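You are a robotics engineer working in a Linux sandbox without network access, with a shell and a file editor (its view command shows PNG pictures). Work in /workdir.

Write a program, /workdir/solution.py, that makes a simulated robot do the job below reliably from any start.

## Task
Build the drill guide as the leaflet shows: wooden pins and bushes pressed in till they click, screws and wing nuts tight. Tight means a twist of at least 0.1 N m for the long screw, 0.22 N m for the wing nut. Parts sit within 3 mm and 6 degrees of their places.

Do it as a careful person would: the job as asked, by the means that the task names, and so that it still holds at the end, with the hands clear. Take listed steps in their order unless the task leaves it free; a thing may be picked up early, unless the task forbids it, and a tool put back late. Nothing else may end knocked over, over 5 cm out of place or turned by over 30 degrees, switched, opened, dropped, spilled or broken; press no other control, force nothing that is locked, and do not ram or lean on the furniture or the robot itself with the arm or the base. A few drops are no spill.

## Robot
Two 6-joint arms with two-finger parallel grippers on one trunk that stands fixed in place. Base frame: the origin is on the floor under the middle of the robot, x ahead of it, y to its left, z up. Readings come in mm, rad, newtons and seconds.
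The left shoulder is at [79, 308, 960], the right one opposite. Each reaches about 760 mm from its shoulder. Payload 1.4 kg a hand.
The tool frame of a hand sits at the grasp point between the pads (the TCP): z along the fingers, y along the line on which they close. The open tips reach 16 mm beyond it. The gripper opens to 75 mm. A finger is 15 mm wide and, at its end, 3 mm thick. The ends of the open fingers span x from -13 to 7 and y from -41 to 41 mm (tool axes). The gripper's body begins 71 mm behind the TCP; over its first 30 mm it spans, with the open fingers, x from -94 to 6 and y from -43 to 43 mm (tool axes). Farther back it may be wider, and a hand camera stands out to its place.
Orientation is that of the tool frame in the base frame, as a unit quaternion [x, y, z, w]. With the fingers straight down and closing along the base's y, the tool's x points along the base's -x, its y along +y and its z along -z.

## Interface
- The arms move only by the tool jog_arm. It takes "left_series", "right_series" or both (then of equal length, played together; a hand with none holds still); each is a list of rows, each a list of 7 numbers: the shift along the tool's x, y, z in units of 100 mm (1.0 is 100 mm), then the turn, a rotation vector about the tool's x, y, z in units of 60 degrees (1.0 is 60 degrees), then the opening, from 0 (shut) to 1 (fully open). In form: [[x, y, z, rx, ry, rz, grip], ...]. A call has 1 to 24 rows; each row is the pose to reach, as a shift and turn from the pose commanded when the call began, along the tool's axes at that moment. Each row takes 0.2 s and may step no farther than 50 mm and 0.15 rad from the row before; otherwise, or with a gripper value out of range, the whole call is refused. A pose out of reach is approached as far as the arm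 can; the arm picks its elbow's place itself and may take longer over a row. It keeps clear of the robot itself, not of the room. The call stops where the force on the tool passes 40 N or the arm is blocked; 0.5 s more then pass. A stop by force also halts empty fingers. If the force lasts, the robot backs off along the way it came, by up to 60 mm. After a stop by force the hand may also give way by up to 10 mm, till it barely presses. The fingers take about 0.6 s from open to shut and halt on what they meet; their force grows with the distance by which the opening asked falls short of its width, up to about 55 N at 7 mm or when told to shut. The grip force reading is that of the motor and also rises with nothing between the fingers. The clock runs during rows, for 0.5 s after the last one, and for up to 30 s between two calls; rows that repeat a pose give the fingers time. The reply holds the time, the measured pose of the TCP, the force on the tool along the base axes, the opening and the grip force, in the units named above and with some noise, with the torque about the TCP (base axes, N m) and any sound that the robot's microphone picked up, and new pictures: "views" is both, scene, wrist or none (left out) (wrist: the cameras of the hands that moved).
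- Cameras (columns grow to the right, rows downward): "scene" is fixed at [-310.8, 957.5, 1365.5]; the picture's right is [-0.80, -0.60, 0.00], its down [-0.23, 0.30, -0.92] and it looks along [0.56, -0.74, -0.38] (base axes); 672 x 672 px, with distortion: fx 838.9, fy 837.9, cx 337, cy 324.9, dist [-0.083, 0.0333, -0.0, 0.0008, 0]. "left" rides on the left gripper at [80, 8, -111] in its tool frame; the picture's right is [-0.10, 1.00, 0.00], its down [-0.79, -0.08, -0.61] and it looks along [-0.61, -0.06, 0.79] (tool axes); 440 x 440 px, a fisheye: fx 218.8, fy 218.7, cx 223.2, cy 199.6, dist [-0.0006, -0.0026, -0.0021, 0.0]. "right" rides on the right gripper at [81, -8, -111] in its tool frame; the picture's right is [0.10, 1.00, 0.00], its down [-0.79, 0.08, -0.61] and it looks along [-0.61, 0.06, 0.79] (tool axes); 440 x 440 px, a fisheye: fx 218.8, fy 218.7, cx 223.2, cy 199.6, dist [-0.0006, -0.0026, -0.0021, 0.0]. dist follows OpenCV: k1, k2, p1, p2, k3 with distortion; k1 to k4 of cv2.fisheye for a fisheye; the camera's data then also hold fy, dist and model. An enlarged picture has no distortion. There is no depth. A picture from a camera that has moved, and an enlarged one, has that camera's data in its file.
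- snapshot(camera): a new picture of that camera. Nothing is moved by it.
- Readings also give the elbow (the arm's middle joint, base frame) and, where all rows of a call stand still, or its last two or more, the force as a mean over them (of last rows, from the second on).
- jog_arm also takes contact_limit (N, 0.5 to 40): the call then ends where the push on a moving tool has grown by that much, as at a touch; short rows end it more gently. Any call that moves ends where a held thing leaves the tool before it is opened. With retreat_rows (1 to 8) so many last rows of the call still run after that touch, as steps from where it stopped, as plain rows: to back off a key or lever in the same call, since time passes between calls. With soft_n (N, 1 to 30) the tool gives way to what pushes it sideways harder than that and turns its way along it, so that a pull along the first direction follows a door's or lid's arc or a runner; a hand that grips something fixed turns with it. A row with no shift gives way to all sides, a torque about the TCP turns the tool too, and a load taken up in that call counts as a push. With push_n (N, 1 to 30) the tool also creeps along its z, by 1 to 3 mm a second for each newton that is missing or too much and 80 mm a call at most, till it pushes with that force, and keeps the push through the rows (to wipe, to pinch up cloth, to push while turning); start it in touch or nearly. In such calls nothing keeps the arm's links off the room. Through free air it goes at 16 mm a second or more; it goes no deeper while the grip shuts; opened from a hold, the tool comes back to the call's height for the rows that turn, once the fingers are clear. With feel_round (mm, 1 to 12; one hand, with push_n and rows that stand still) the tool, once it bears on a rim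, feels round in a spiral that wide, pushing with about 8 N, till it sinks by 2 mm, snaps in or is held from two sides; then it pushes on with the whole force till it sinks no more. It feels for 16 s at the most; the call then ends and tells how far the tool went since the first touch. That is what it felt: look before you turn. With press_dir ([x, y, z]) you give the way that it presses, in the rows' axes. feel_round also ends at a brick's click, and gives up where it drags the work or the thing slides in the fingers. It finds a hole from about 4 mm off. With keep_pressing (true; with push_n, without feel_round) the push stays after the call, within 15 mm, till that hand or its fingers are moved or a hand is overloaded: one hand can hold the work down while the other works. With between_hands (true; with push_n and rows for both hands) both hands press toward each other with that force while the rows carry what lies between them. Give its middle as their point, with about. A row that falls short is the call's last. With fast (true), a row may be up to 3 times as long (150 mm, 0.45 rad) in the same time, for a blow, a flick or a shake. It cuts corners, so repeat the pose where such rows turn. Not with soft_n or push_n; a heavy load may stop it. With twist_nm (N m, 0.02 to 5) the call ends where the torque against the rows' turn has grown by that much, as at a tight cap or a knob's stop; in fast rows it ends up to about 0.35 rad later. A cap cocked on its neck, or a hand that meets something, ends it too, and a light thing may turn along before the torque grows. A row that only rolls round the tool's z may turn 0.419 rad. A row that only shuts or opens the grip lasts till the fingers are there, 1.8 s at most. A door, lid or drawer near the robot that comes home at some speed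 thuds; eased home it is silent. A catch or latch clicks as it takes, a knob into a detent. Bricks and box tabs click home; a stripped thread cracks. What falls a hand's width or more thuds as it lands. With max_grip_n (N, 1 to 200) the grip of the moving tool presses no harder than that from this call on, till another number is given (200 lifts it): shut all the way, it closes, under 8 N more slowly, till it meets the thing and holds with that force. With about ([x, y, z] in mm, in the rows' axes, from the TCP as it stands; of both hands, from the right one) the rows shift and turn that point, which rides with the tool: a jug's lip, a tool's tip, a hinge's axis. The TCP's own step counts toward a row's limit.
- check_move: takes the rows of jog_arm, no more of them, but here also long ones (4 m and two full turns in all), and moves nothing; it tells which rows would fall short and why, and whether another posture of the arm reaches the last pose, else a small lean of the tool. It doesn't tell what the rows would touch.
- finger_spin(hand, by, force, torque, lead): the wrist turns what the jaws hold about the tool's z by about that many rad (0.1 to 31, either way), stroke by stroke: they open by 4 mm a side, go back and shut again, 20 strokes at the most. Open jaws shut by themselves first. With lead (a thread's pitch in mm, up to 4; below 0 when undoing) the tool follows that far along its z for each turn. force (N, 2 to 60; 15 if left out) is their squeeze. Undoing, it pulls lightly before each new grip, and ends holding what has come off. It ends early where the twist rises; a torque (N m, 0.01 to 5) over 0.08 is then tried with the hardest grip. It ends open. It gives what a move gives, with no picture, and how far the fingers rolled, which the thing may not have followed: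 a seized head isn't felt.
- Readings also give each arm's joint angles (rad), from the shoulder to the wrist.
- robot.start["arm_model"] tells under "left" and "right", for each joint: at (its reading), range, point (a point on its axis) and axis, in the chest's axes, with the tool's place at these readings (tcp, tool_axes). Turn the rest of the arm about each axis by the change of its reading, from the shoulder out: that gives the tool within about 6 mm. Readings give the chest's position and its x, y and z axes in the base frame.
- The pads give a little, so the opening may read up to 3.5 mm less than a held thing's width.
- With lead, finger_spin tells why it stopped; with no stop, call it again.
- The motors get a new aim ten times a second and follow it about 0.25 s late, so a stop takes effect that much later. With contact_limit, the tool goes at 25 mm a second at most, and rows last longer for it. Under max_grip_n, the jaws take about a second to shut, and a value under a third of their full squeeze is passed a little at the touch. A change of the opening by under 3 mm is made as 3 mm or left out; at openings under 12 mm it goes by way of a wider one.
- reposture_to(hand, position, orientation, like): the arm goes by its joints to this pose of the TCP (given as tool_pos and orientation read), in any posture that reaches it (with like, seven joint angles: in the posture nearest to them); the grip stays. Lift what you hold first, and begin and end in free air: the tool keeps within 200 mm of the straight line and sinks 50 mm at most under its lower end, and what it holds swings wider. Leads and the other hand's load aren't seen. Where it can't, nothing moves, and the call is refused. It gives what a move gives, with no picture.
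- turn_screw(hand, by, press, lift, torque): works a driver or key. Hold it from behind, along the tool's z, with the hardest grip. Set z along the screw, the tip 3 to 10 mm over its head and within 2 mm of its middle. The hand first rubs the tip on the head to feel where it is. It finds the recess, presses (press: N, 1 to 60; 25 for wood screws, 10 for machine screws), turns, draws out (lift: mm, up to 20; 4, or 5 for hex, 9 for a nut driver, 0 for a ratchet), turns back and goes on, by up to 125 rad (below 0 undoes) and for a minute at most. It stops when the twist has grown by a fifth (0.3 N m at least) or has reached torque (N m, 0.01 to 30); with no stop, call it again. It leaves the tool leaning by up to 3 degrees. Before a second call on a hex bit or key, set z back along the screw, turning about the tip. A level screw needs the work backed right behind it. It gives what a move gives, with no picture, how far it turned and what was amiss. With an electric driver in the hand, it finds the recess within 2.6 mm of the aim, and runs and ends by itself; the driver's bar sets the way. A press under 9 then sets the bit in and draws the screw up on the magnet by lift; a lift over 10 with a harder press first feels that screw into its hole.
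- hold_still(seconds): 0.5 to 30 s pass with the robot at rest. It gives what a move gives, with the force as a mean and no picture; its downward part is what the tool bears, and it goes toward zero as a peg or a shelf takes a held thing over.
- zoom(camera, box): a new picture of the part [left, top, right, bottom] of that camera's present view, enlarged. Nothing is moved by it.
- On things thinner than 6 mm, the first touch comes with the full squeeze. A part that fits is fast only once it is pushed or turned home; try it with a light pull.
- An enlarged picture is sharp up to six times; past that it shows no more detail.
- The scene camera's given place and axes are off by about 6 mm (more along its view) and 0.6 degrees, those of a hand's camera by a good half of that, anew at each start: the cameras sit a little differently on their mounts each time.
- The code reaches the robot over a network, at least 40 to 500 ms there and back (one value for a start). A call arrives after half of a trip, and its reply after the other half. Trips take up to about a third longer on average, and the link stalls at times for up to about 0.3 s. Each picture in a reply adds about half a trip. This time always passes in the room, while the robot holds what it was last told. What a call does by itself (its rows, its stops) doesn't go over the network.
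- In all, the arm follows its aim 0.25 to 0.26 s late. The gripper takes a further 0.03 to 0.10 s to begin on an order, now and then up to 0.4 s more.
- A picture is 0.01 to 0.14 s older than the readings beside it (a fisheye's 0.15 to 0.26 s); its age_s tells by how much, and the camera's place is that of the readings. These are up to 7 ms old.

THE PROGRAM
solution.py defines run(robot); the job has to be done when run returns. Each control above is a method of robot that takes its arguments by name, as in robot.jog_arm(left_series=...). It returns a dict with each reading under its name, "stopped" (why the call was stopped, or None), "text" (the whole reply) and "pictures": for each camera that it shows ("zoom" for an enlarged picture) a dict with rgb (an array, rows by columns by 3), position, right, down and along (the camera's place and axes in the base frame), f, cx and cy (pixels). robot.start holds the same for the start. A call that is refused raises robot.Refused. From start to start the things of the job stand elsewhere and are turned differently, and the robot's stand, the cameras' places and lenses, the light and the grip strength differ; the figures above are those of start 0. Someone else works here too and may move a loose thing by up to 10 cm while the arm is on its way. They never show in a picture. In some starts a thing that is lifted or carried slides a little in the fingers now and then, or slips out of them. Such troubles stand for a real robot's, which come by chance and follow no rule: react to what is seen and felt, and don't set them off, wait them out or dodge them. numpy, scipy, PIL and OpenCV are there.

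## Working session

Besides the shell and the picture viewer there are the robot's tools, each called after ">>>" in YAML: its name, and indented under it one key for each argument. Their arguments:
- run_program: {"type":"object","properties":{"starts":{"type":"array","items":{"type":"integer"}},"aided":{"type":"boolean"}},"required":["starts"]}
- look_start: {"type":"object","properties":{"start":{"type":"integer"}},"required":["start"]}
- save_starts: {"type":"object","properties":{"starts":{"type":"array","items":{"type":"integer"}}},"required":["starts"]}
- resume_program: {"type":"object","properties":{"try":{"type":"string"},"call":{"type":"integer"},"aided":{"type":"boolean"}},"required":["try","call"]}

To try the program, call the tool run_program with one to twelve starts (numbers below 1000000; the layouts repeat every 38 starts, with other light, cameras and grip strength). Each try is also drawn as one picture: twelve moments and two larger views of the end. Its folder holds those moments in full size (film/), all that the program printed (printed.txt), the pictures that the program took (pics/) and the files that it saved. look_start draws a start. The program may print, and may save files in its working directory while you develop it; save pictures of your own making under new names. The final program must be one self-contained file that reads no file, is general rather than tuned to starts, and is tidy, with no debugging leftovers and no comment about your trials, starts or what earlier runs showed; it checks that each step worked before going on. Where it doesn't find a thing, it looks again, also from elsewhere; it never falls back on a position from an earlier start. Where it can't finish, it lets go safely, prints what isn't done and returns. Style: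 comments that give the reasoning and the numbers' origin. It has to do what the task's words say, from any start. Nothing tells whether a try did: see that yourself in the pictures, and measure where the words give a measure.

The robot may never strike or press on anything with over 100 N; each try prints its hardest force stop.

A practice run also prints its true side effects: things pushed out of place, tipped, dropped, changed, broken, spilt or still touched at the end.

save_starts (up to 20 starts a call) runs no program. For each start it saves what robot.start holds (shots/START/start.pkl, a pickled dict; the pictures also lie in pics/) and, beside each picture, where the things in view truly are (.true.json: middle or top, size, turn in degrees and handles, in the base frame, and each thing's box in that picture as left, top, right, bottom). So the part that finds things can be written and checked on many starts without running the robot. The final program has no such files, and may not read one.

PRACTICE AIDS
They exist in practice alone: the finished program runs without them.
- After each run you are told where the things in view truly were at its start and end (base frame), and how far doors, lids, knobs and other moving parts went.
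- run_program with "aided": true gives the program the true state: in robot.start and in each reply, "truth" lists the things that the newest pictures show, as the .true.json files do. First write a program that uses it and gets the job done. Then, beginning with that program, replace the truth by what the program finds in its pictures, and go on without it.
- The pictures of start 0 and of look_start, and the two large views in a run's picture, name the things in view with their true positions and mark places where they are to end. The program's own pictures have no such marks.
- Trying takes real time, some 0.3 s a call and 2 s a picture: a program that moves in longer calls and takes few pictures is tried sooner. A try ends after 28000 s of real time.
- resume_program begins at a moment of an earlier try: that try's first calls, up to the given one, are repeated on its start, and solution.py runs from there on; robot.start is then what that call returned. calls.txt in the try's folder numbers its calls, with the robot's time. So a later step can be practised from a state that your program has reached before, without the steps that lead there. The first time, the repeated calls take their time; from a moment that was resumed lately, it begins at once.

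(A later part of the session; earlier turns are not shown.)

```bash
cd /workdir; grep -n "def grid" -A8 src/*.py; grep -n "def settle_slab" -A16 src/*.py; grep -n "def find_slab" -A32 src/*.py; sed -n 1,155p src/45_fit.py | grep -n "^def " ; cat dev/ex.py
```

```text
src/45_fit.py:139:def grid(reach, step, first=X, second=Y):
src/45_fit.py-140-    steps = np.arange(-np.ceil(reach / step), np.ceil(reach / step) + 1) * step
src/45_fit.py-141-    return np.array([a * first + b * second for a in steps for b in steps if np.hypot(a, b) <= reach + step])
src/45_fit.py-142-
src/45_fit.py-143-
src/45_fit.py-144-def view_grid(view, point, reach, step, rise):
src/45_fit.py-145-    """Shifts that move a point evenly over the picture, each the likeliest one that does so.
src/45_fit.py-146-
src/45_fit.py-147-    rise: how uncertain the point's height is, for 1 mm that its place is.
src/55_survey.py:107:def settle_slab(solid, T, views):
src/55_survey.py-108-    """A slab's pose from a rough one, and how well the pictures bear it out."""
src/55_survey.py-109-    guesses = [T @ flat_pose(0, 0, 0, yaw) for yaw in np.radians(np.arange(-5, 5.1, 1))]
src/55_survey.py-110-    T = search(solid, guesses, views, grid(16, 2), most=200)[0]
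src/55_survey.py-111-    return fit(solid, T, views, freedom((5 * X, 5 * Y), (0.03 * Z,)), 3)
src/55_survey.py-112-
src/55_survey.py-113-
src/55_survey.py-114-def edge_sightings(view, poses, rough):
src/55_survey.py-115-    """Matches the edges of all big things. rough: first shift the whole scene onto the picture."""
src/55_survey.py-116-    solids = {"bench": (BENCH, np.eye(4)), **{name: (SOLIDS[name], T) for name, T in poses.items()}}
src/55_survey.py-117-    offset = np.eye(4)
src/55_survey.py-118-    if rough:
src/55_survey.py-119-        scene = Solid.joined(solids.values())
src/55_survey.py-120-        scene.middle = view.eye + 180 * view.pose[:3, 2]
src/55_survey.py-121-        offset = search(scene, [offset], [view], grid(24, 2, *view.pose[:3, :2].T), most=400)[0]
src/55_survey.py-122-        offset = fit(scene, offset, [view], freedom(4 * np.eye(3), 0.02 * np.eye(3)), 4)[0]
src/55_survey.py-123-    sightings = []
src/55_survey.py:87:def find_slab(views, kind):
src/55_survey.py-88-    """The rough pose of the board (pale wood) or the fence (dark wood), from a plan of its colour."""
src/55_survey.py-89-    solid = SOLIDS[kind]
src/55_survey.py-90-    red, green, blue = cv2.GaussianBlur(mosaic(views, MAT + 20)[0], (0, 0), 1.5).transpose(2, 0, 1)
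src/55_survey.py-91-    # Both woods are at least 0.12 redder than the mat; paint is far redder still.
src/55_survey.py-92-    wood, dark = (red - blue > 0.07) & (red - green < 0.4), red - 1.15 * green > 0.14
src/55_survey.py-93-    likely = wood & (dark if kind == "fence" else ~dark)
src/55_survey.py-94-    likely = cv2.resize((likely & (PLAN_Y < 330)).astype(np.float32), None, fx=0.5, fy=0.5, interpolation=cv2.INTER_AREA)
src/55_survey.py-95-    x, y = np.mgrid[-200:201:2, -200:201:2]
src/55_survey.py-96-    best = []
src/55_survey.py-97-    for yaw in np.radians(np.arange(-45, 45, 1.5)):
src/55_survey.py-98-        beyond = np.maximum(abs(x * np.cos(yaw) + y * np.sin(yaw)) - solid.high[0],
src/55_survey.py-99-                            abs(y * np.cos(yaw) - x * np.sin(yaw)) - solid.high[1])
src/55_survey.py-100-        template = np.where(beyond < 0, 1, np.where(beyond < 14, -0.8, 0)).astype(np.float32)
src/55_survey.py-101-        score = cv2.filter2D(likely, -1, template, borderType=cv2.BORDER_CONSTANT) / (beyond < 0).sum()
src/55_survey.py-102-        i, j = np.unravel_index(score.argmax(), score.shape)
src/55_survey.py-103-        best.append((score[i, j], PLAN_X[2 * i], PLAN_Y[2 * j], MAT, yaw))
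src/55_survey.py-104-    return flat_pose(*max(best)[1:]) if max(best)[0] > 0.3 else None
src/55_survey.py-105-
src/55_survey.py-106-
src/55_survey.py-107-def settle_slab(solid, T, views):
src/55_survey.py-108-    """A slab's pose from a rough one, and how well the pictures bear it out."""
src/55_survey.py-109-    guesses = [T @ flat_pose(0, 0, 0, yaw) for yaw in np.radians(np.arange(-5, 5.1, 1))]
src/55_survey.py-110-    T = search(solid, guesses, views, grid(16, 2), most=200)[0]
src/55_survey.py-111-    return fit(solid, T, views, freedom((5 * X, 5 * Y), (0.03 * Z,)), 3)
src/55_survey.py-112-
src/55_survey.py-113-
src/55_survey.py-114-def edge_sightings(view, poses, rough):
src/55_survey.py-115-    """Matches the edges of all big things. rough: first shift the whole scene onto the picture."""
src/55_survey.py-116-    solids = {"bench": (BENCH, np.eye(4)), **{name: (SOLIDS[name], T) for name, T in poses.items()}}
src/55_survey.py-117-    offset = np.eye(4)
src/55_survey.py-118-    if rough:
src/55_survey.py-119-        scene = Solid.joined(solids.values())
5:def edge_field(view):
23:def edge_strength(view, pixels, normals):
31:def credit(strength):
36:def visible_edges(solid, T, view, cover=(), most=260):
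52:def freedom(shifts=(), turns=()):
57:def nearest_edges(view, pixels, normals, span):
68:def fit(solid, T, views, free, reach=2.0, cover=(), pivot=None):
107:def edge_maps(view, blur):
119:def search(solid, guesses, views, shifts, cover=(), keep=3, most=90):
139:def grid(reach, step, first=X, second=Y):
144:def view_grid(view, point, reach, step, rise):
"""dev-only: restore a saved cell in a resumed run; notes go to the printout and to picture sheets"""
import sys,time,pickle; sys.path.insert(0,'/workdir/dev')
import main
from main import *
from rec import *
from dbg import draw,sheet
np.set_printoptions(precision=1,suppress=True,linewidth=170)
IMS=[]; STATE={'quiet':()}
def note(*what):
    out=[]; pics=[]
    for w in what:
        if isinstance(w,Cell): keep(w,'s%s'%what[1],quiet=True); out.append('t=%.0f cpu=%.0f'%(w.left.latest['time'],time.process_time()))
        elif isinstance(w,list) and len(w) and isinstance(w[0],View): pass
        elif isinstance(w,tuple) and len(w) and isinstance(w[0],View): pics.append(w)
        elif isinstance(w,(float,np.floating)): out.append('%.2f'%w)
        else: out.append(str(w))
    r=STATE.get('r'); line=f"[{r.n if r else ''}] "+' '.join(out)
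    for w in pics:
        items=[(w[i],w[i+1],c) for i,c in zip(range(1,len(w),2),((0,255,0),(255,0,255),(0,255,255)))]
        IMS.append(cv2.resize(draw(w[0],items,text=line[:50]),(440,440))); line+=f' #{len(IMS)-1}'
        cv2.imwrite(f'n{len(IMS)-1:03d}.jpg',IMS[-1][...,::-1]); 
        if STATE.get('views') and len(w)>1:
            v=copy.copy(w[0]); v.field=None; v.arm=None; pickle.dump((what[:2] if isinstance(what[1],str) else what[:1],v,w[2]),open(f'v{len(IMS)-1:03d}.pk','wb'))
        if STATE.get('lean'): IMS[-1]=None
    if r: r.log.write('  NOTE '+line+'\n'); r.log.flush()
    if str(what[0]) not in STATE['quiet']: print(line)
main.note=note
def restore(robot,path,n=None):
    d=pickle.load(open(path,'rb')); cell=d['cell']; r=Rec(robot,n or d['n']); STATE['r']=r
    pad(cell)
    latest=cell.left.latest; latest.update(robot.start)
    for a in cell.arms:
        a.robot=r; a.latest=latest; a.free=getattr(a,"free",0.); a.heard=""; a.span=a.width()
        if n or not d.get('aims'): a.anchor()
    for t in cell.things: t.failures=getattr(t,"failures",0); t.lost=getattr(t,"lost",False); t.solid=SOLIDS[t.kind]; t.seat=getattr(t,'seat',None); t.pose=pose(t.pose[:3,3],Rotation.from_matrix(t.pose[:3,:3]).as_matrix())
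    return cell,r,d
def keep(cell,name,quiet=False,**kw):
    r=cell.left.robot; lat=cell.left.latest; pics=lat.pop('pictures',None); save(dict(cell=cell,n=r.n,aims=True,**kw),name+'.pk')
    if not quiet: note('state',name,'call',r.n)
def desc(T): return np.r_[T[:3,3],np.degrees(turn_vector(T))]
def extra(arm):
    t=arm.latest['text']; return [l[:110] for l in t.split('\n') if not l.startswith(('left_','right_','chest','time','left joints','right joints','stops so far'))]
def kinds(cell,kind): return [t for t in cell.things if t.kind==kind]
def load_view(arm,stem,width=28):
    import json
    d=json.load(open(stem+'.json')); d['rgb']=cv2.imread(stem+'.png')[...,::-1].copy(); arm.latest[f'{arm.name}_gripper_width']=width
    if 'dist' not in d and 'zoom' not in stem: d={**arm.lens,**d}
    return View(arm,d)
def unpickle(path):
    d=pickle.load(open(path,'rb'))
    for t in d['cell'].things: t.solid=SOLIDS[t.kind]; t.failures=0; t.lost=False
    pad(d["cell"])
    return d
def pad(cell):
    cell.lane=getattr(cell,'lane',[]); cell.caution=getattr(cell,'caution',1.0)
    for a in cell.arms: a.barred=getattr(a,'barred',[])
    for t in cell.things: t.clicked=getattr(t,'clicked',False); t.seat=getattr(t,'seat',None)
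    for a in cell.arms: a.free=getattr(a,'free',0.); a.heard=''; a.held=getattr(a,'held',None)
    for a in cell.arms: a.mat_colour=getattr(a,'mat_colour',np.array([4.9,4.9,4.8]))
    for t in cell.things: t.fast=getattr(t,'fast',bool(t.seat))
    for a in cell.arms: a.errors=np.r_[a.errors,np.zeros(len(ERROR_SPREAD)-len(a.errors))]

QUIET=('lower','slide','push','in hand','work','look','stroke','state','pressed','high','plan','grip','felt','hop','pushed','wiggled','caught','HEARD','stock','pulled','calibrated','DONE','floor','fence','astray')
def whole(robot,quiet=QUIET):
    """the whole job with a log"""
    r=Rec(robot); STATE.update(r=r,quiet=quiet,lean=True); main.print=lambda *a:note('SAY',*a) if not str(a[0]).startswith('Trouble') else None
    try: main.run(r)
    finally: note('END','t=%.0f cpu=%.0f'%(r.time,time.process_time()))
def onward(robot,path,quiet=QUIET,last=19):
    """the rest of the job from a kept state"""
    cell,r,d=restore(robot,path); STATE.update(quiet=quiet,lean=True); main.print=lambda *a:None
    for i,seat in enumerate(SEATS[:last+1]):
        if i<=int(os.path.basename(path)[1:-3]): continue
        if i in(0,4): persist(cell,r,bring_board)
        if not persist(cell,r,build_in,seat): break
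        note('DONE',i,seat.kind,cell)
    for t in cell.things: t.lost=False
    persist(cell,r,stand_clear); note('END',i)

class Enough(BaseException): pass
def trial(robot,seats=range(20),cap=4300,tries=5,before=None,quiet=QUIET):
    """the job, or some of its seats; a seat that fails is skipped; ends at a simulated time"""
    import traceback
    r=Rec(robot); STATE.update(r=r,quiet=quiet+('seek',),lean=True); main.print=lambda *a:None
    cell=Cell(r)
    def keep_on(step,*args):
        cell.caution,cell.left.barred,cell.right.barred=1.0,[],[]
        for _ in range(tries):
            if r.time>cap: raise Enough
            try:
                free_hands(cell)
                for t in [t for t in cell.things if t.lost]: find_again(cell,t)
                step(cell,*args); return True
            except (Trouble,r.Refused) as e:
                note('TROUBLE',e)
                if isinstance(e,NoWay): cell.caution*=0.6
            except Exception: note('BUG',traceback.format_exc()[-700:])
        return False
    try:
        keep_on(take_stock)
        for i in seats:
            if i in (0,4) or (i>4 and 4 not in seats and i==min(k for k in seats if k>4)): keep_on(bring_board); cell.lane=[]
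            if i==0 and before: keep_on(before)
            if keep_on(build_in,SEATS[i]): note('DONE',i,SEATS[i].kind,cell)
            else:
                note('FAILED',i,SEATS[i].kind)
                if i<4: break
    except Enough: note('CAP')
    try:
        for t in cell.things: t.lost=False
        free_hands(cell); stand_clear(cell)
    finally: note('END','t=%.0f cpu=%.0f'%(r.time,time.process_time()))
def start_number():
    import re
    m=re.search(r'start(\d+)',os.getcwd()); return int(m.group(1)) if m else -1
def washer_flat(cell):
    t=cell.all('washer')[0]
    if t.middle[2]>748: note('washer to mat',move_to(cell,t,stands_aside(cell,t,t.pose)),t.middle)
def survey_views(run):
    """the cell as the survey left it, and the survey's pictures"""
    import glob
    d='/workdir/runs/'+run; cell=unpickle(d+'/s-1.pk')['cell']; views=[]
    fs=sorted(glob.glob(d+'/pics/*.png'),key=lambda f:int(os.path.basename(f).split('_')[0])); zooms=0
    for f in fs[4:]:
        cam=f[:-4].split('_')[-1]
        if cam=='zoom':
            zooms+=1
            if zooms==6: break
            continue
        views.append(load_view(getattr(cell,cam),f[:-4],75))
    for a in cell.arms: a.mat_colour=mat_colour([v for v in views if v.arm is a])
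    return cell,views
def noted_views(run,pattern):
    """(match, view, the notes after it) for each note that matches; the view is the newest picture then"""
    import glob,re
    d='/workdir/runs/'+run; cell=unpickle(d+'/s-1.pk')['cell']
    fs=sorted(glob.glob(d+'/pics/*.png'),key=lambda f:int(os.path.basename(f).split('_')[0]))[3:]
    L=open(d+'/log.txt').read().replace('np.float64','').split('\n'); k=-1; w={'l':75,'r':75}; out=[]
    for i,l in enumerate(L):
        p=l.split()
        if len(p)>2 and p[0].isdigit():
            if p[1] in('zoom','snapshot'): k+=1; h=p[2]
            else:
                m=re.search(r' w=([\d.]+)',l)
                if m: w[p[2]]=float(m.group(1))
        m=re.search(pattern,l) if 'NOTE' in l else None
        if m: out.append((m,(lambda f=fs[k][:-4],h=h,wd=w[h]:load_view(cell.left if h=='l' else cell.right,f,wd)),[x for x in L[i+1:i+200] if 'NOTE' in x and ' lower ' not in x]))
    return cell,out
```

```bash
cd /workdir; grep -n "TROUBLE" runs/078_start44/log.txt | cut -c1-220 | head -8; grep -n -B14 -A6 -m1 "out of reach" runs/078_start44/log.txt | cut -c1-260 | tail -32; cat dev/rec.py | head -50
```

```text
938:  NOTE [541] TROUBLE the screw does not go in
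1194:  NOTE [707] TROUBLE the screw is not home
1678:  NOTE [970] TROUBLE the screw does not go in
1898:  NOTE [1099] TROUBLE the screw is not home
3320:  NOTE [1921] TROUBLE it found no way there; nothing moved
3323:  NOTE [1922] TROUBLE it found no way there; nothing moved
3326:  NOTE [1923] TROUBLE it found no way there; nothing moved
3329:  NOTE [1924] TROUBLE it found no way there; nothing moved
3305-1912 jog_arm r n=24 [88.9, -104.5, -21.0, -30.2, 42.1, -35.1, 0.0] {} -> t=2993.4 p=[422.0, -373.8, 781.2] F=[5.6, -2.9, -3.4] T=[-0.04, 0.11, -0.02] w=9.0/56.8 {"right joints allow a turn about the tool's z of": [1.396, -2.793]}
3306-1913 jog_arm r n=22 [110.5, -51.4, 16.9, -37.2, 5.8, -32.3, 0.0] {} -> t=2998.5 p=[329.8, -295.4, 763.3] F=[-0.7, 0.0, 1.7] T=[-0.01, 0.04, 0.0] w=9.0/57.3 {"right joints allow a turn about the tool's z of": [2.094, -2.269]}
3307-1914 zoom r
3308-  NOTE [1914] in hand wing nut 0.81 [ 2.9  1.  -0.7] [ 0.4 -0.2  0.3] #328
3309-1915 jog_arm r n=5 [2.8, -5.8, 0.2, -0.1, -0.3, 0.4, 0.0] {} -> t=3000.5 p=[328.5, -297.6, 757.6] F=[0.2, -0.2, 1.3] T=[-0.03, 0.02, 0.0] w=9.0/57.3 {"right joints allow a turn about the tool's z of": [2.094, -2.269]}
3310-  NOTE [1915] lower [-1.   1.3 -4.3] 0.00
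3311-1916 jog_arm r n=2 [1.5, -2.3, 1.7, -0.1, 0.2, 0.1, 0.0] {} -> t=3001.5 p=[326.7, -296.0, 754.4] F=[0.9, -0.5, 1.1] T=[-0.03, 0.0, 0.03] w=9.0/56.9 {"right joints allow a turn about the tool's z of": [2.094, -2.269]}
3312-  NOTE [1916] lower [ 0.8 -0.3 -1.2] -0.10
3313-1917 jog_arm r n=2 [-0.1, -2.6, 1.6, -0.0, -0.1, -0.2, 0.0] {} -> t=3002.6 p=[326.1, -295.5, 752.3] F=[-0.5, 0.9, 2.4] T=[-0.08, 0.01, -0.04] w=9.0/57.3 {"right joints allow a turn about the tool's z of": [2.094, -2.269]}
3314-  NOTE [1917] lower [ 1.4 -0.8  0.9] 1.10
3315-1918 jog_arm r n=2 [-0.6, -2.7, 1.6, 0.0, -0.1, -0.3, 0.0] {} -> t=3003.6 p=[326.5, -295.1, 751.9] F=[-1.1, -0.8, 4.4] T=[-0.03, 0.06, 0.02] w=9.0/56.9 {"right joints allow a turn about the tool's z of": [2.094, -2.269]}
3316-  NOTE [1918] lower [ 1.  -1.1  1.2] 3.10
3317-1919 jog_arm r n=3 [1.5, 3.8, -2.4, -0.2, 0.4, 0.6, 0.0] {} -> t=3004.9 p=[326.4, -295.3, 752.2] F=[0.4, -0.7, -1.3] T=[0.02, -0.01, 0.01] w=9.0/57.3 {"right joints allow a turn about the tool's z of": [2.094, -2.269]}
3318-1920 jog_arm r n=3 [0.0, 0.0, 0.0, 0.0, 0.0, 0.0, 15.0] {} -> t=3006.3 p=[326.7, -294.8, 753.3] F=[0.5, 0.3, -0.8] T=[0.05, -0.07, 0.01] w=15.0/0.2 {"right joints allow a turn about the tool's z of": [2.094, -2.269]}
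3319:1921 jog_arm r n=8 [2.7, -11.5, -21.9, -0.2, 0.3, -0.1, 15.0] {} -> t=3008.2 p=[313.8, -307.4, 752.6] F=[0.8, 0.6, 0.2] T=[-0.03, 0.06, 0.01] w=15.0/0.0 {'right hand out of reach, approached as far as the arm can': "row 6 (row 6: the arm would meet the ro
3320-  NOTE [1921] TROUBLE it found no way there; nothing moved
3321-  NOTE [1921] plan wing nut [ 439.1 -275.5  755.4] 27 [(3.2, 'r', 3, True), (2.9, 'r', 3, False)]
3322-1922 jog_arm r n=5 [1.9, 3.5, -21.7, 0.2, 0.2, 0.1, 15.0] {} -> t=3011.0 p=[313.8, -307.5, 752.7] F=[-0.6, 1.5, -0.1] T=[-0.07, 0.02, -0.02] w=15.0/0.1 {'right hand out of reach, approached as far as the arm can': "row 1 (row 1: the arm would meet the rob
3323-  NOTE [1922] TROUBLE it found no way there; nothing moved
3324-  NOTE [1922] plan wing nut [ 439.1 -275.5  755.4] 27 [(3.2, 'r', 3, True), (2.9, 'r', 3, False)]
3325-1923 jog_arm r n=5 [1.8, 3.6, -21.8, 0.2, 0.2, 0.1, 15.0] {} -> t=3013.9 p=[313.9, -307.5, 752.7] F=[-0.1, 0.4, -0.3] T=[-0.01, 0.02, -0.02] w=15.0/0.0 {'right hand out of reach, approached as far as the arm can': "row 1 (row 1: the arm would meet the rob
"""dev-only proxy: counts calls, keeps truth, saves state"""
import pickle,os,sys,time
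import numpy as np
class Rec:
    def __init__(s,robot,n0=0):
        s.r=robot; s.start=robot.start; s.Refused=robot.Refused; s.n=n0; s.time=0; s.truth=list(robot.start.get('truth') or []); s.log=open('log.txt','a')
    def __getattr__(s,name):
        if name.startswith('__'): raise AttributeError(name)
        f=getattr(s.r,name)
        def call(**kw):
            r=f(**kw); s.n+=1; s.time=r.get('time') or s.time
            if r.get('truth'): s.truth+=r['truth']; s.last_truth=r['truth']
            h='left' if 'left_series' in kw or kw.get('hand')=='left' or kw.get('camera')=='left' else 'right'
            if name not in('snapshot','zoom'):
                opt={k:v for k,v in kw.items() if 'series' not in k}; rows=kw.get(h+'_series',[])
                extra={k:v for k,v in r.items() if not k.startswith(('left_','right_','chest')) and k not in('text','pictures','time','truth') and v is not None}
                s.log.write(f"{s.n} {name} {h[0]} n={len(rows)} {np.round(np.array(rows[-1])*[100,100,100,60,60,60,75],1).tolist() if rows else ''} {opt} -> t={r.get('time')} p={r.get(h+'_tool_pos')} F={r.get(h+'_contact_force')} T={r.get(h+'_ft_torque')} w={r.get(h+'_gripper_width')}/{r.get(h+'_grasp_force')} {extra}\n")
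            else: s.log.write(f"{s.n} {name} {h[0]}\n")
            s.log.flush(); return r
        return call
    def __getstate__(s): return {'n':s.n}
    def __setstate__(s,d): s.__dict__.update(d)
def save(obj,name): pickle.dump(obj,open(name,'wb'))
```

```bash
cd /workdir; cat src/80_staging.py; sed -n 60,138p src/45_fit.py
```

```text
# ======================================================================================
# Getting a part into a hand that can build it in
# ======================================================================================

# Tilts (degrees) from which a part settles upright when it is let go: at most 60 % of what would tip it.
RIGHTS_ITSELF = {"wing nut": (0, -14, 14, -28, 28), "blue bush": (0, -7, 7), "red bush": (0, -7, 7)}


def free_spots(cell, thing):
    """Places for a small part on the mat or on the board's near strip, and how crowded or risky each is."""
    board = cell.board
    pieces = [place(other.pose, part) for other in cell.things if other is not thing for part in other.solid.parts
              if part is not board.solid.parts[0]] + FURNITURE + cell.lane
    on_mat = block(np.arange(MAT_X[0] + 45, 600, 25), np.arange(MAT_Y[0] + 60, MAT_Y[1] - 30, 25), (MAT,))
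    on_board = place(board.pose, block((-38,), np.arange(-100, 101, 25), (21,)))[:0 if board.lost else None]
    rooms = read_plan(distance_plan(pieces + board.pieces), on_mat), read_plan(distance_plan(pieces), on_board)
    points, room = np.vstack([on_mat, on_board]), np.concatenate(rooms) - thing.solid.radius
    brink = np.maximum(1 - (points[:, 0] - MAT_X[0]) / 100, 0)  # what rolls off the table is gone for good
    return points[room > 8], (2 * np.maximum(1 - room / 40, 0) ** 2 + 4 * brink ** 2)[room > 8]


def upright_stands(cell, thing, seat):
    """Places where a part may stand and wait, each costed by how easily it then gets to its seat."""
    points, crowding = free_spots(cell, thing)
    goal = seat.poses(cell)[:1, :3, 3]
    costs = crowding + np.min([ease(arm, points) + ease(arm, goal, fine_strain) for arm in cell.arms], 0)
    good = np.argsort(costs)[:60]
    poses, totals = [], []
    for tilt, yaw in itertools.product(RIGHTS_ITSELF.get(thing.kind, (0,)), range(0, 360, 30)):
        T = resting(cell, thing.kind, points[0], tilt, yaw, thing)
        poses += [shifted(T, point - points[0]) for point in points[good]]
        totals += list(costs[good] + abs(tilt) / 12)
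    return Places(cell, thing, poses, totals, early=1.5 * (thing.kind == "wing nut"))


def lying_stands(cell, thing, places):
    """Places where a part may lie and wait, each costed by the grasp that then takes it to `places`.

    Its heading matters: a block has to end square to the fence, and a part that is to end
    upright has to be taken with the hand leaning far over.
    """
    points, crowding = free_spots(cell, thing)
    shape = resting(cell, thing.kind, Z * TABLE, {"screw": 86, "stop block": 0}.get(thing.kind, 90), 0, thing)
    moves = np.array([flat_pose(*(point - Z * TABLE), yaw) for point in points for yaw in np.arange(24) * np.pi / 12])
    tools, parts, widths, costs = candidates(Thing(thing.kind, shape), (0,))
    usable = np.nonzero((costs < 0.7) & (lowest_of_hand(tools, widths) > TABLE + 0.3))[0]
    onward = []
    for arm in cell.arms:
        holds = [(i, inverse(tools[i]) @ parts[i]) for i in usable]
        holds.sort(key=lambda pair: costs[pair[0]] + places.bounds(arm, pair[1]).min())
        options = ((arm, i, costs[i] + places.best(arm, hold, widths[i] + 6)[0]) for i, hold in holds[:80])
        onward += itertools.islice((option for option in options if np.isfinite(option[2])), 8)
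    if not onward:
        return None
    totals = np.array([np.where(places.obstacles.under_body(moves @ tools[i]), cost + strain(arm, moves @ tools[i]), np.inf)
                       for arm, i, cost in onward]) + np.repeat(crowding, 24)
    fetching = np.min([ease(arm, points) + ease(arm, thing.middle[None]) for arm in cell.arms], 0)
    good = np.argsort(totals.min(0) + np.repeat(fetching, 24))[:500]

    def later(n):
        k = good[n // 2]
        arm, i, _ = onward[totals[:, k].argmin()]
        return cramp(places.obstacles, arm, moves[k] @ tools[i], widths[i] + 10)

    # Rolled over it lies the same, but can be put there from another hold.
    poses = [moves[k] @ shape @ flat_pose(0, 0, 0, roll) for k in good for roll in (0, np.pi)]
    return Places(cell, thing, poses, np.repeat(totals.min(0)[good], 2), later=later)


def stands_aside(cell, thing, lying, early=2):
    """Places for a part that is only to be out of the way: upright if that can be, else as in the pose `lying`."""
    points, crowding = free_spots(cell, thing)
    costs = crowding + np.min([ease(arm, points) + ease(arm, thing.middle[None]) for arm in cell.arms], 0)
    good, poses, totals = np.argsort(costs)[:25], [], []
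    upright = [] if thing.kind in ("pin", "screw") else [(np.eye(4), 0)]
    for (T, cost), spin in itertools.product(upright + [(lying, 3)], SPINS[::2]):
        T = let_down(cell, thing.kind, pose(points[0], spin[:3, :3] @ T[:3, :3]) @ pose(-thing.solid.middle), thing)
        poses += [shifted(T, point - points[0]) for point in points[good]]
        totals += list(costs[good] + cost)
    return Places(cell, thing, poses, totals, early=early)


def set_aside(cell, arm):
    """Puts the held part down wherever its hold allows, if need be from a few mm up. A slab goes back to where it lay."""
    thing, target = arm.held, None
    thing.pose = arm.pose() @ arm.hold
    for early in (2, 8, 20):
        if target is None and thing.kind not in SLABS:
            target = stands_aside(cell, thing, arm.taken_from, early).best(arm, arm.hold, arm.width() + 6)[1]
    try:
        put_down(cell, arm, arm.taken_from if target is None else target, arm.width() + 10)
    except NoWay:  # then it is left on whatever is below it
        lower(arm, arm.pose(), 140, 2.2 + WEIGHTS.get(thing.kind, 0))
        let_go(cell, arm, arm.width() + 10)
        thing.lost = True


def move_to(cell, thing, places):
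    """Takes a part and puts it down in one of the places. False where no hand can do that."""
    for _ in range(6):
        grasp = choose_grasp(cell, thing, places) or choose_grasp(cell, thing, places, SKEWS)
        if grasp is None:
            return False
        if take(cell, thing, grasp):
            put_down(cell, grasp.arm, places.best(grasp.arm, grasp.hold, grasp.width + 6)[1], grasp.width + 10)
            thing.failures = 0
            if not look_at(cell, grasp.arm, thing):
                raise Lost(thing, "does not lie as it was put down")
            return True
    raise Trouble(f"the {thing.kind} could not be taken")


def free_up(cell, thing):
    """For a part that cannot be got any farther: moves it as it lies, or else a neighbour that hems it in."""
    room = distance_plan(thing.pieces)
    near = sorted((other for other in cell.loose() if read_plan(room, other.middle) < 70), key=lambda other: read_plan(room, other.middle))
    for other in near:
        if move_to(cell, other, stands_aside(cell, other, other.pose)):
            break


def plan(cell, thing, seat, moves, skews=(0,)):
    """The next move of a part: a grasp, its places, and whether they are the seat. None if there is none.

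    moves: how often it has been put down already. Each time makes another one less welcome.
    """
    # A washer that has been laid flat is hard to take again.
    options, bother = [], 2.5 + 3 * moves - 2 * thing.failures + 4 * (thing.kind == "washer")

    def consider(places, extra, last=False):
        grasp = places and choose_grasp(cell, thing, places, skews)
        if grasp:
            options.append((grasp.cost + extra, grasp, places, last))

    def wanting(level):
        return not options or min(option[0] for option in options) > level

    places = seat.places(cell, thing)
    consider(places, 0, last=True)
    if thing.kind not in SLABS + ("screw", "stop block") and wanting(bother):
        places = upright_stands(cell, thing, seat)
        consider(places, bother)
        bother += 2.5
    if thing.kind not in SLABS + ("washer",) and wanting(bother + 5):
        consider(lying_stands(cell, thing, places), bother)
    note("plan", thing.kind, thing.middle, round(tilt_of(thing.pose)), [(round(float(o[0]), 1), o[1].arm.name[0], round(lean_of(o[1].pose)), o[3]) for o in options])
    return min(options, key=lambda option: option[0])[1:] if options else None


def deliver(cell, thing, seat):
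    """Brings a part, by as many moves as it takes, into the fingers that will set it in.

    Returns that arm, and the pose in which it can best set the part in.
    """
    moves = 0
    for _ in range(12):
        step = plan(cell, thing, seat, moves) or plan(cell, thing, seat, moves, SKEWS)
        if step is None:
            free_up(cell, thing)
            step = plan(cell, thing, seat, moves)
        if step is None:
            thing.failures += 1
            raise NoWay(f"no hand gets the {thing.kind} at {thing.middle.round()} to its seat")
        grasp, places, last = step
        if take(cell, thing, grasp):
            arm = grasp.arm
            target = places.best(arm, arm.hold, grasp.width + 6)[1] if last else None
            if target is None:
                target = places.best(arm, grasp.hold, grasp.width + 6)[1]
            if last:
                return arm, target
            put_down(cell, arm, target, grasp.width + 12)
            moves, thing.failures = moves + 1, 0
    raise Trouble(f"the {thing.kind} could not be taken")



    profile = edge_strength(view, pixels[:, None] + steps[:, None] * normals[:, None], normals[:, None])
    before, here, after = profile[:, :-2], profile[:, 1:-1], profile[:, 2:]
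    worth = credit(here) * (here >= np.maximum(before, after)) * np.exp(-0.5 * (steps[1:-1] / span) ** 2)
    pick = np.arange(len(pixels)), worth.argmax(1)
    nudge = 0.5 * (after - before)[pick] / np.maximum((2 * here - before - after)[pick], 1e-6)
    return steps[1:-1][pick[1]] + np.clip(nudge, -1, 1) * (steps[1] - steps[0]), worth[pick]


def fit(solid, T, views, free, reach=2.0, cover=(), pivot=None):
    """Moves a solid, within `free`, till its edges lie on those of the pictures.

    reach is how far off (mm) the edges may be at first. Returns the pose and the share of
    its visible edges that the pictures bear out.
    """
    centre = place(T, solid.middle) if pivot is None else pivot
    amounts, support = np.zeros(len(free)), 0.0

    def moved(u):
        twist = u @ free
        return shifted(swung(T, centre, twist[3:]), twist[:3])

    for width in np.geomspace(reach, min(reach, 0.35), 7):
        now = moved(amounts)
        nudged = [moved(amounts + 0.01 * step) for step in np.eye(len(free))]
        slopes, offsets, weights, worths = [], [], [], []
        for view in views:
            points, normals = visible_edges(solid, now, view, cover)
            if len(points) >= 8:
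                pixels, span = view.pixels(place(now, points)), max(width * view.scale(centre), 1.2)
                offset, worth = nearest_edges(view, pixels, normals, span)
                slope = [((view.pixels(place(other, points)) - pixels) * normals).sum(1) / 0.01 for other in nudged]
                slopes.append(np.array(slope).T / span)
                offsets.append(offset / span)
                # Neighbouring samples share their errors: a picture counts as 60 of them.
                weights.append(9 * worth * min(1, 60 / len(points)))
                worths.append(worth)
        if not slopes:
            return T, 0.0
        slope, offset, weight = np.vstack(slopes), np.concatenate(offsets), np.concatenate(weights)
        change = np.zeros(len(free))
        for _ in range(4):
            trust = weight / (1 + 6 * (offset - slope @ change) ** 2)
            change = np.linalg.solve(slope.T * trust @ slope + np.eye(len(free)), slope.T * trust @ offset - amounts)
        amounts, support = amounts + change, np.concatenate(worths).mean()
    return moved(amounts), support


def edge_maps(view, blur):
    """Edge credit for eight directions of the normal, widened by `blur` pixels."""
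    xx, xy, yy = edge_field(view)
    maps = []
    for angle in np.arange(8) * np.pi / 8:
        nx, ny = np.float32(np.cos(angle)), np.float32(np.sin(angle))
        across = np.maximum(xx * nx * nx + 2 * xy * nx * ny + yy * ny * ny, 0)
        strength = np.maximum(np.sqrt(across) - np.sqrt(np.maximum(xx + yy - across, 0)), 0)
        maps.append(cv2.GaussianBlur(credit(strength), (0, 0), blur))
    return np.array(maps)


def search(solid, guesses, views, shifts, cover=(), keep=3, most=90):
    """Scores each guessed pose at each shift by the edges under it. Returns the best, one per guess."""
    step = np.sort(np.linalg.norm(shifts - shifts[0], axis=1))[1]
    # Where the edges leave a shift open, as along a slab, the least one is to win.
    scores = np.tile(-0.04 * (shifts ** 2).sum(1) / (shifts ** 2).sum(1).max(), (len(guesses), 1))
    for view in views:
        maps = edge_maps(view, max(0.6, 0.45 * step * view.scale(place(guesses[0], solid.middle))))
        for T, score in zip(guesses, scores):
            points, normals = visible_edges(solid, T, view, cover, most)
            if len(points) >= 8:
                there = place(T, points)
                pixels = view.pixels(there)
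                slopes = np.array([view.pixels(there + axis) - pixels for axis in np.eye(3)])
                pixels = np.rint(pixels + np.tensordot(shifts, slopes, 1)).astype(int)
                pixels = np.clip(pixels, 0, np.array(maps.shape[:0:-1]) - 1)
                bins = np.rint(np.arctan2(normals[:, 1], normals[:, 0]) * 8 / np.pi).astype(int) % 8
                score += maps[bins, pixels[..., 1], pixels[..., 0]].sum(1) / max(len(points), 30)
    return [shifted(guesses[i], shifts[scores[i].argmax()]) for i in np.argsort(-scores.max(1), kind="stable")[:keep]]
```

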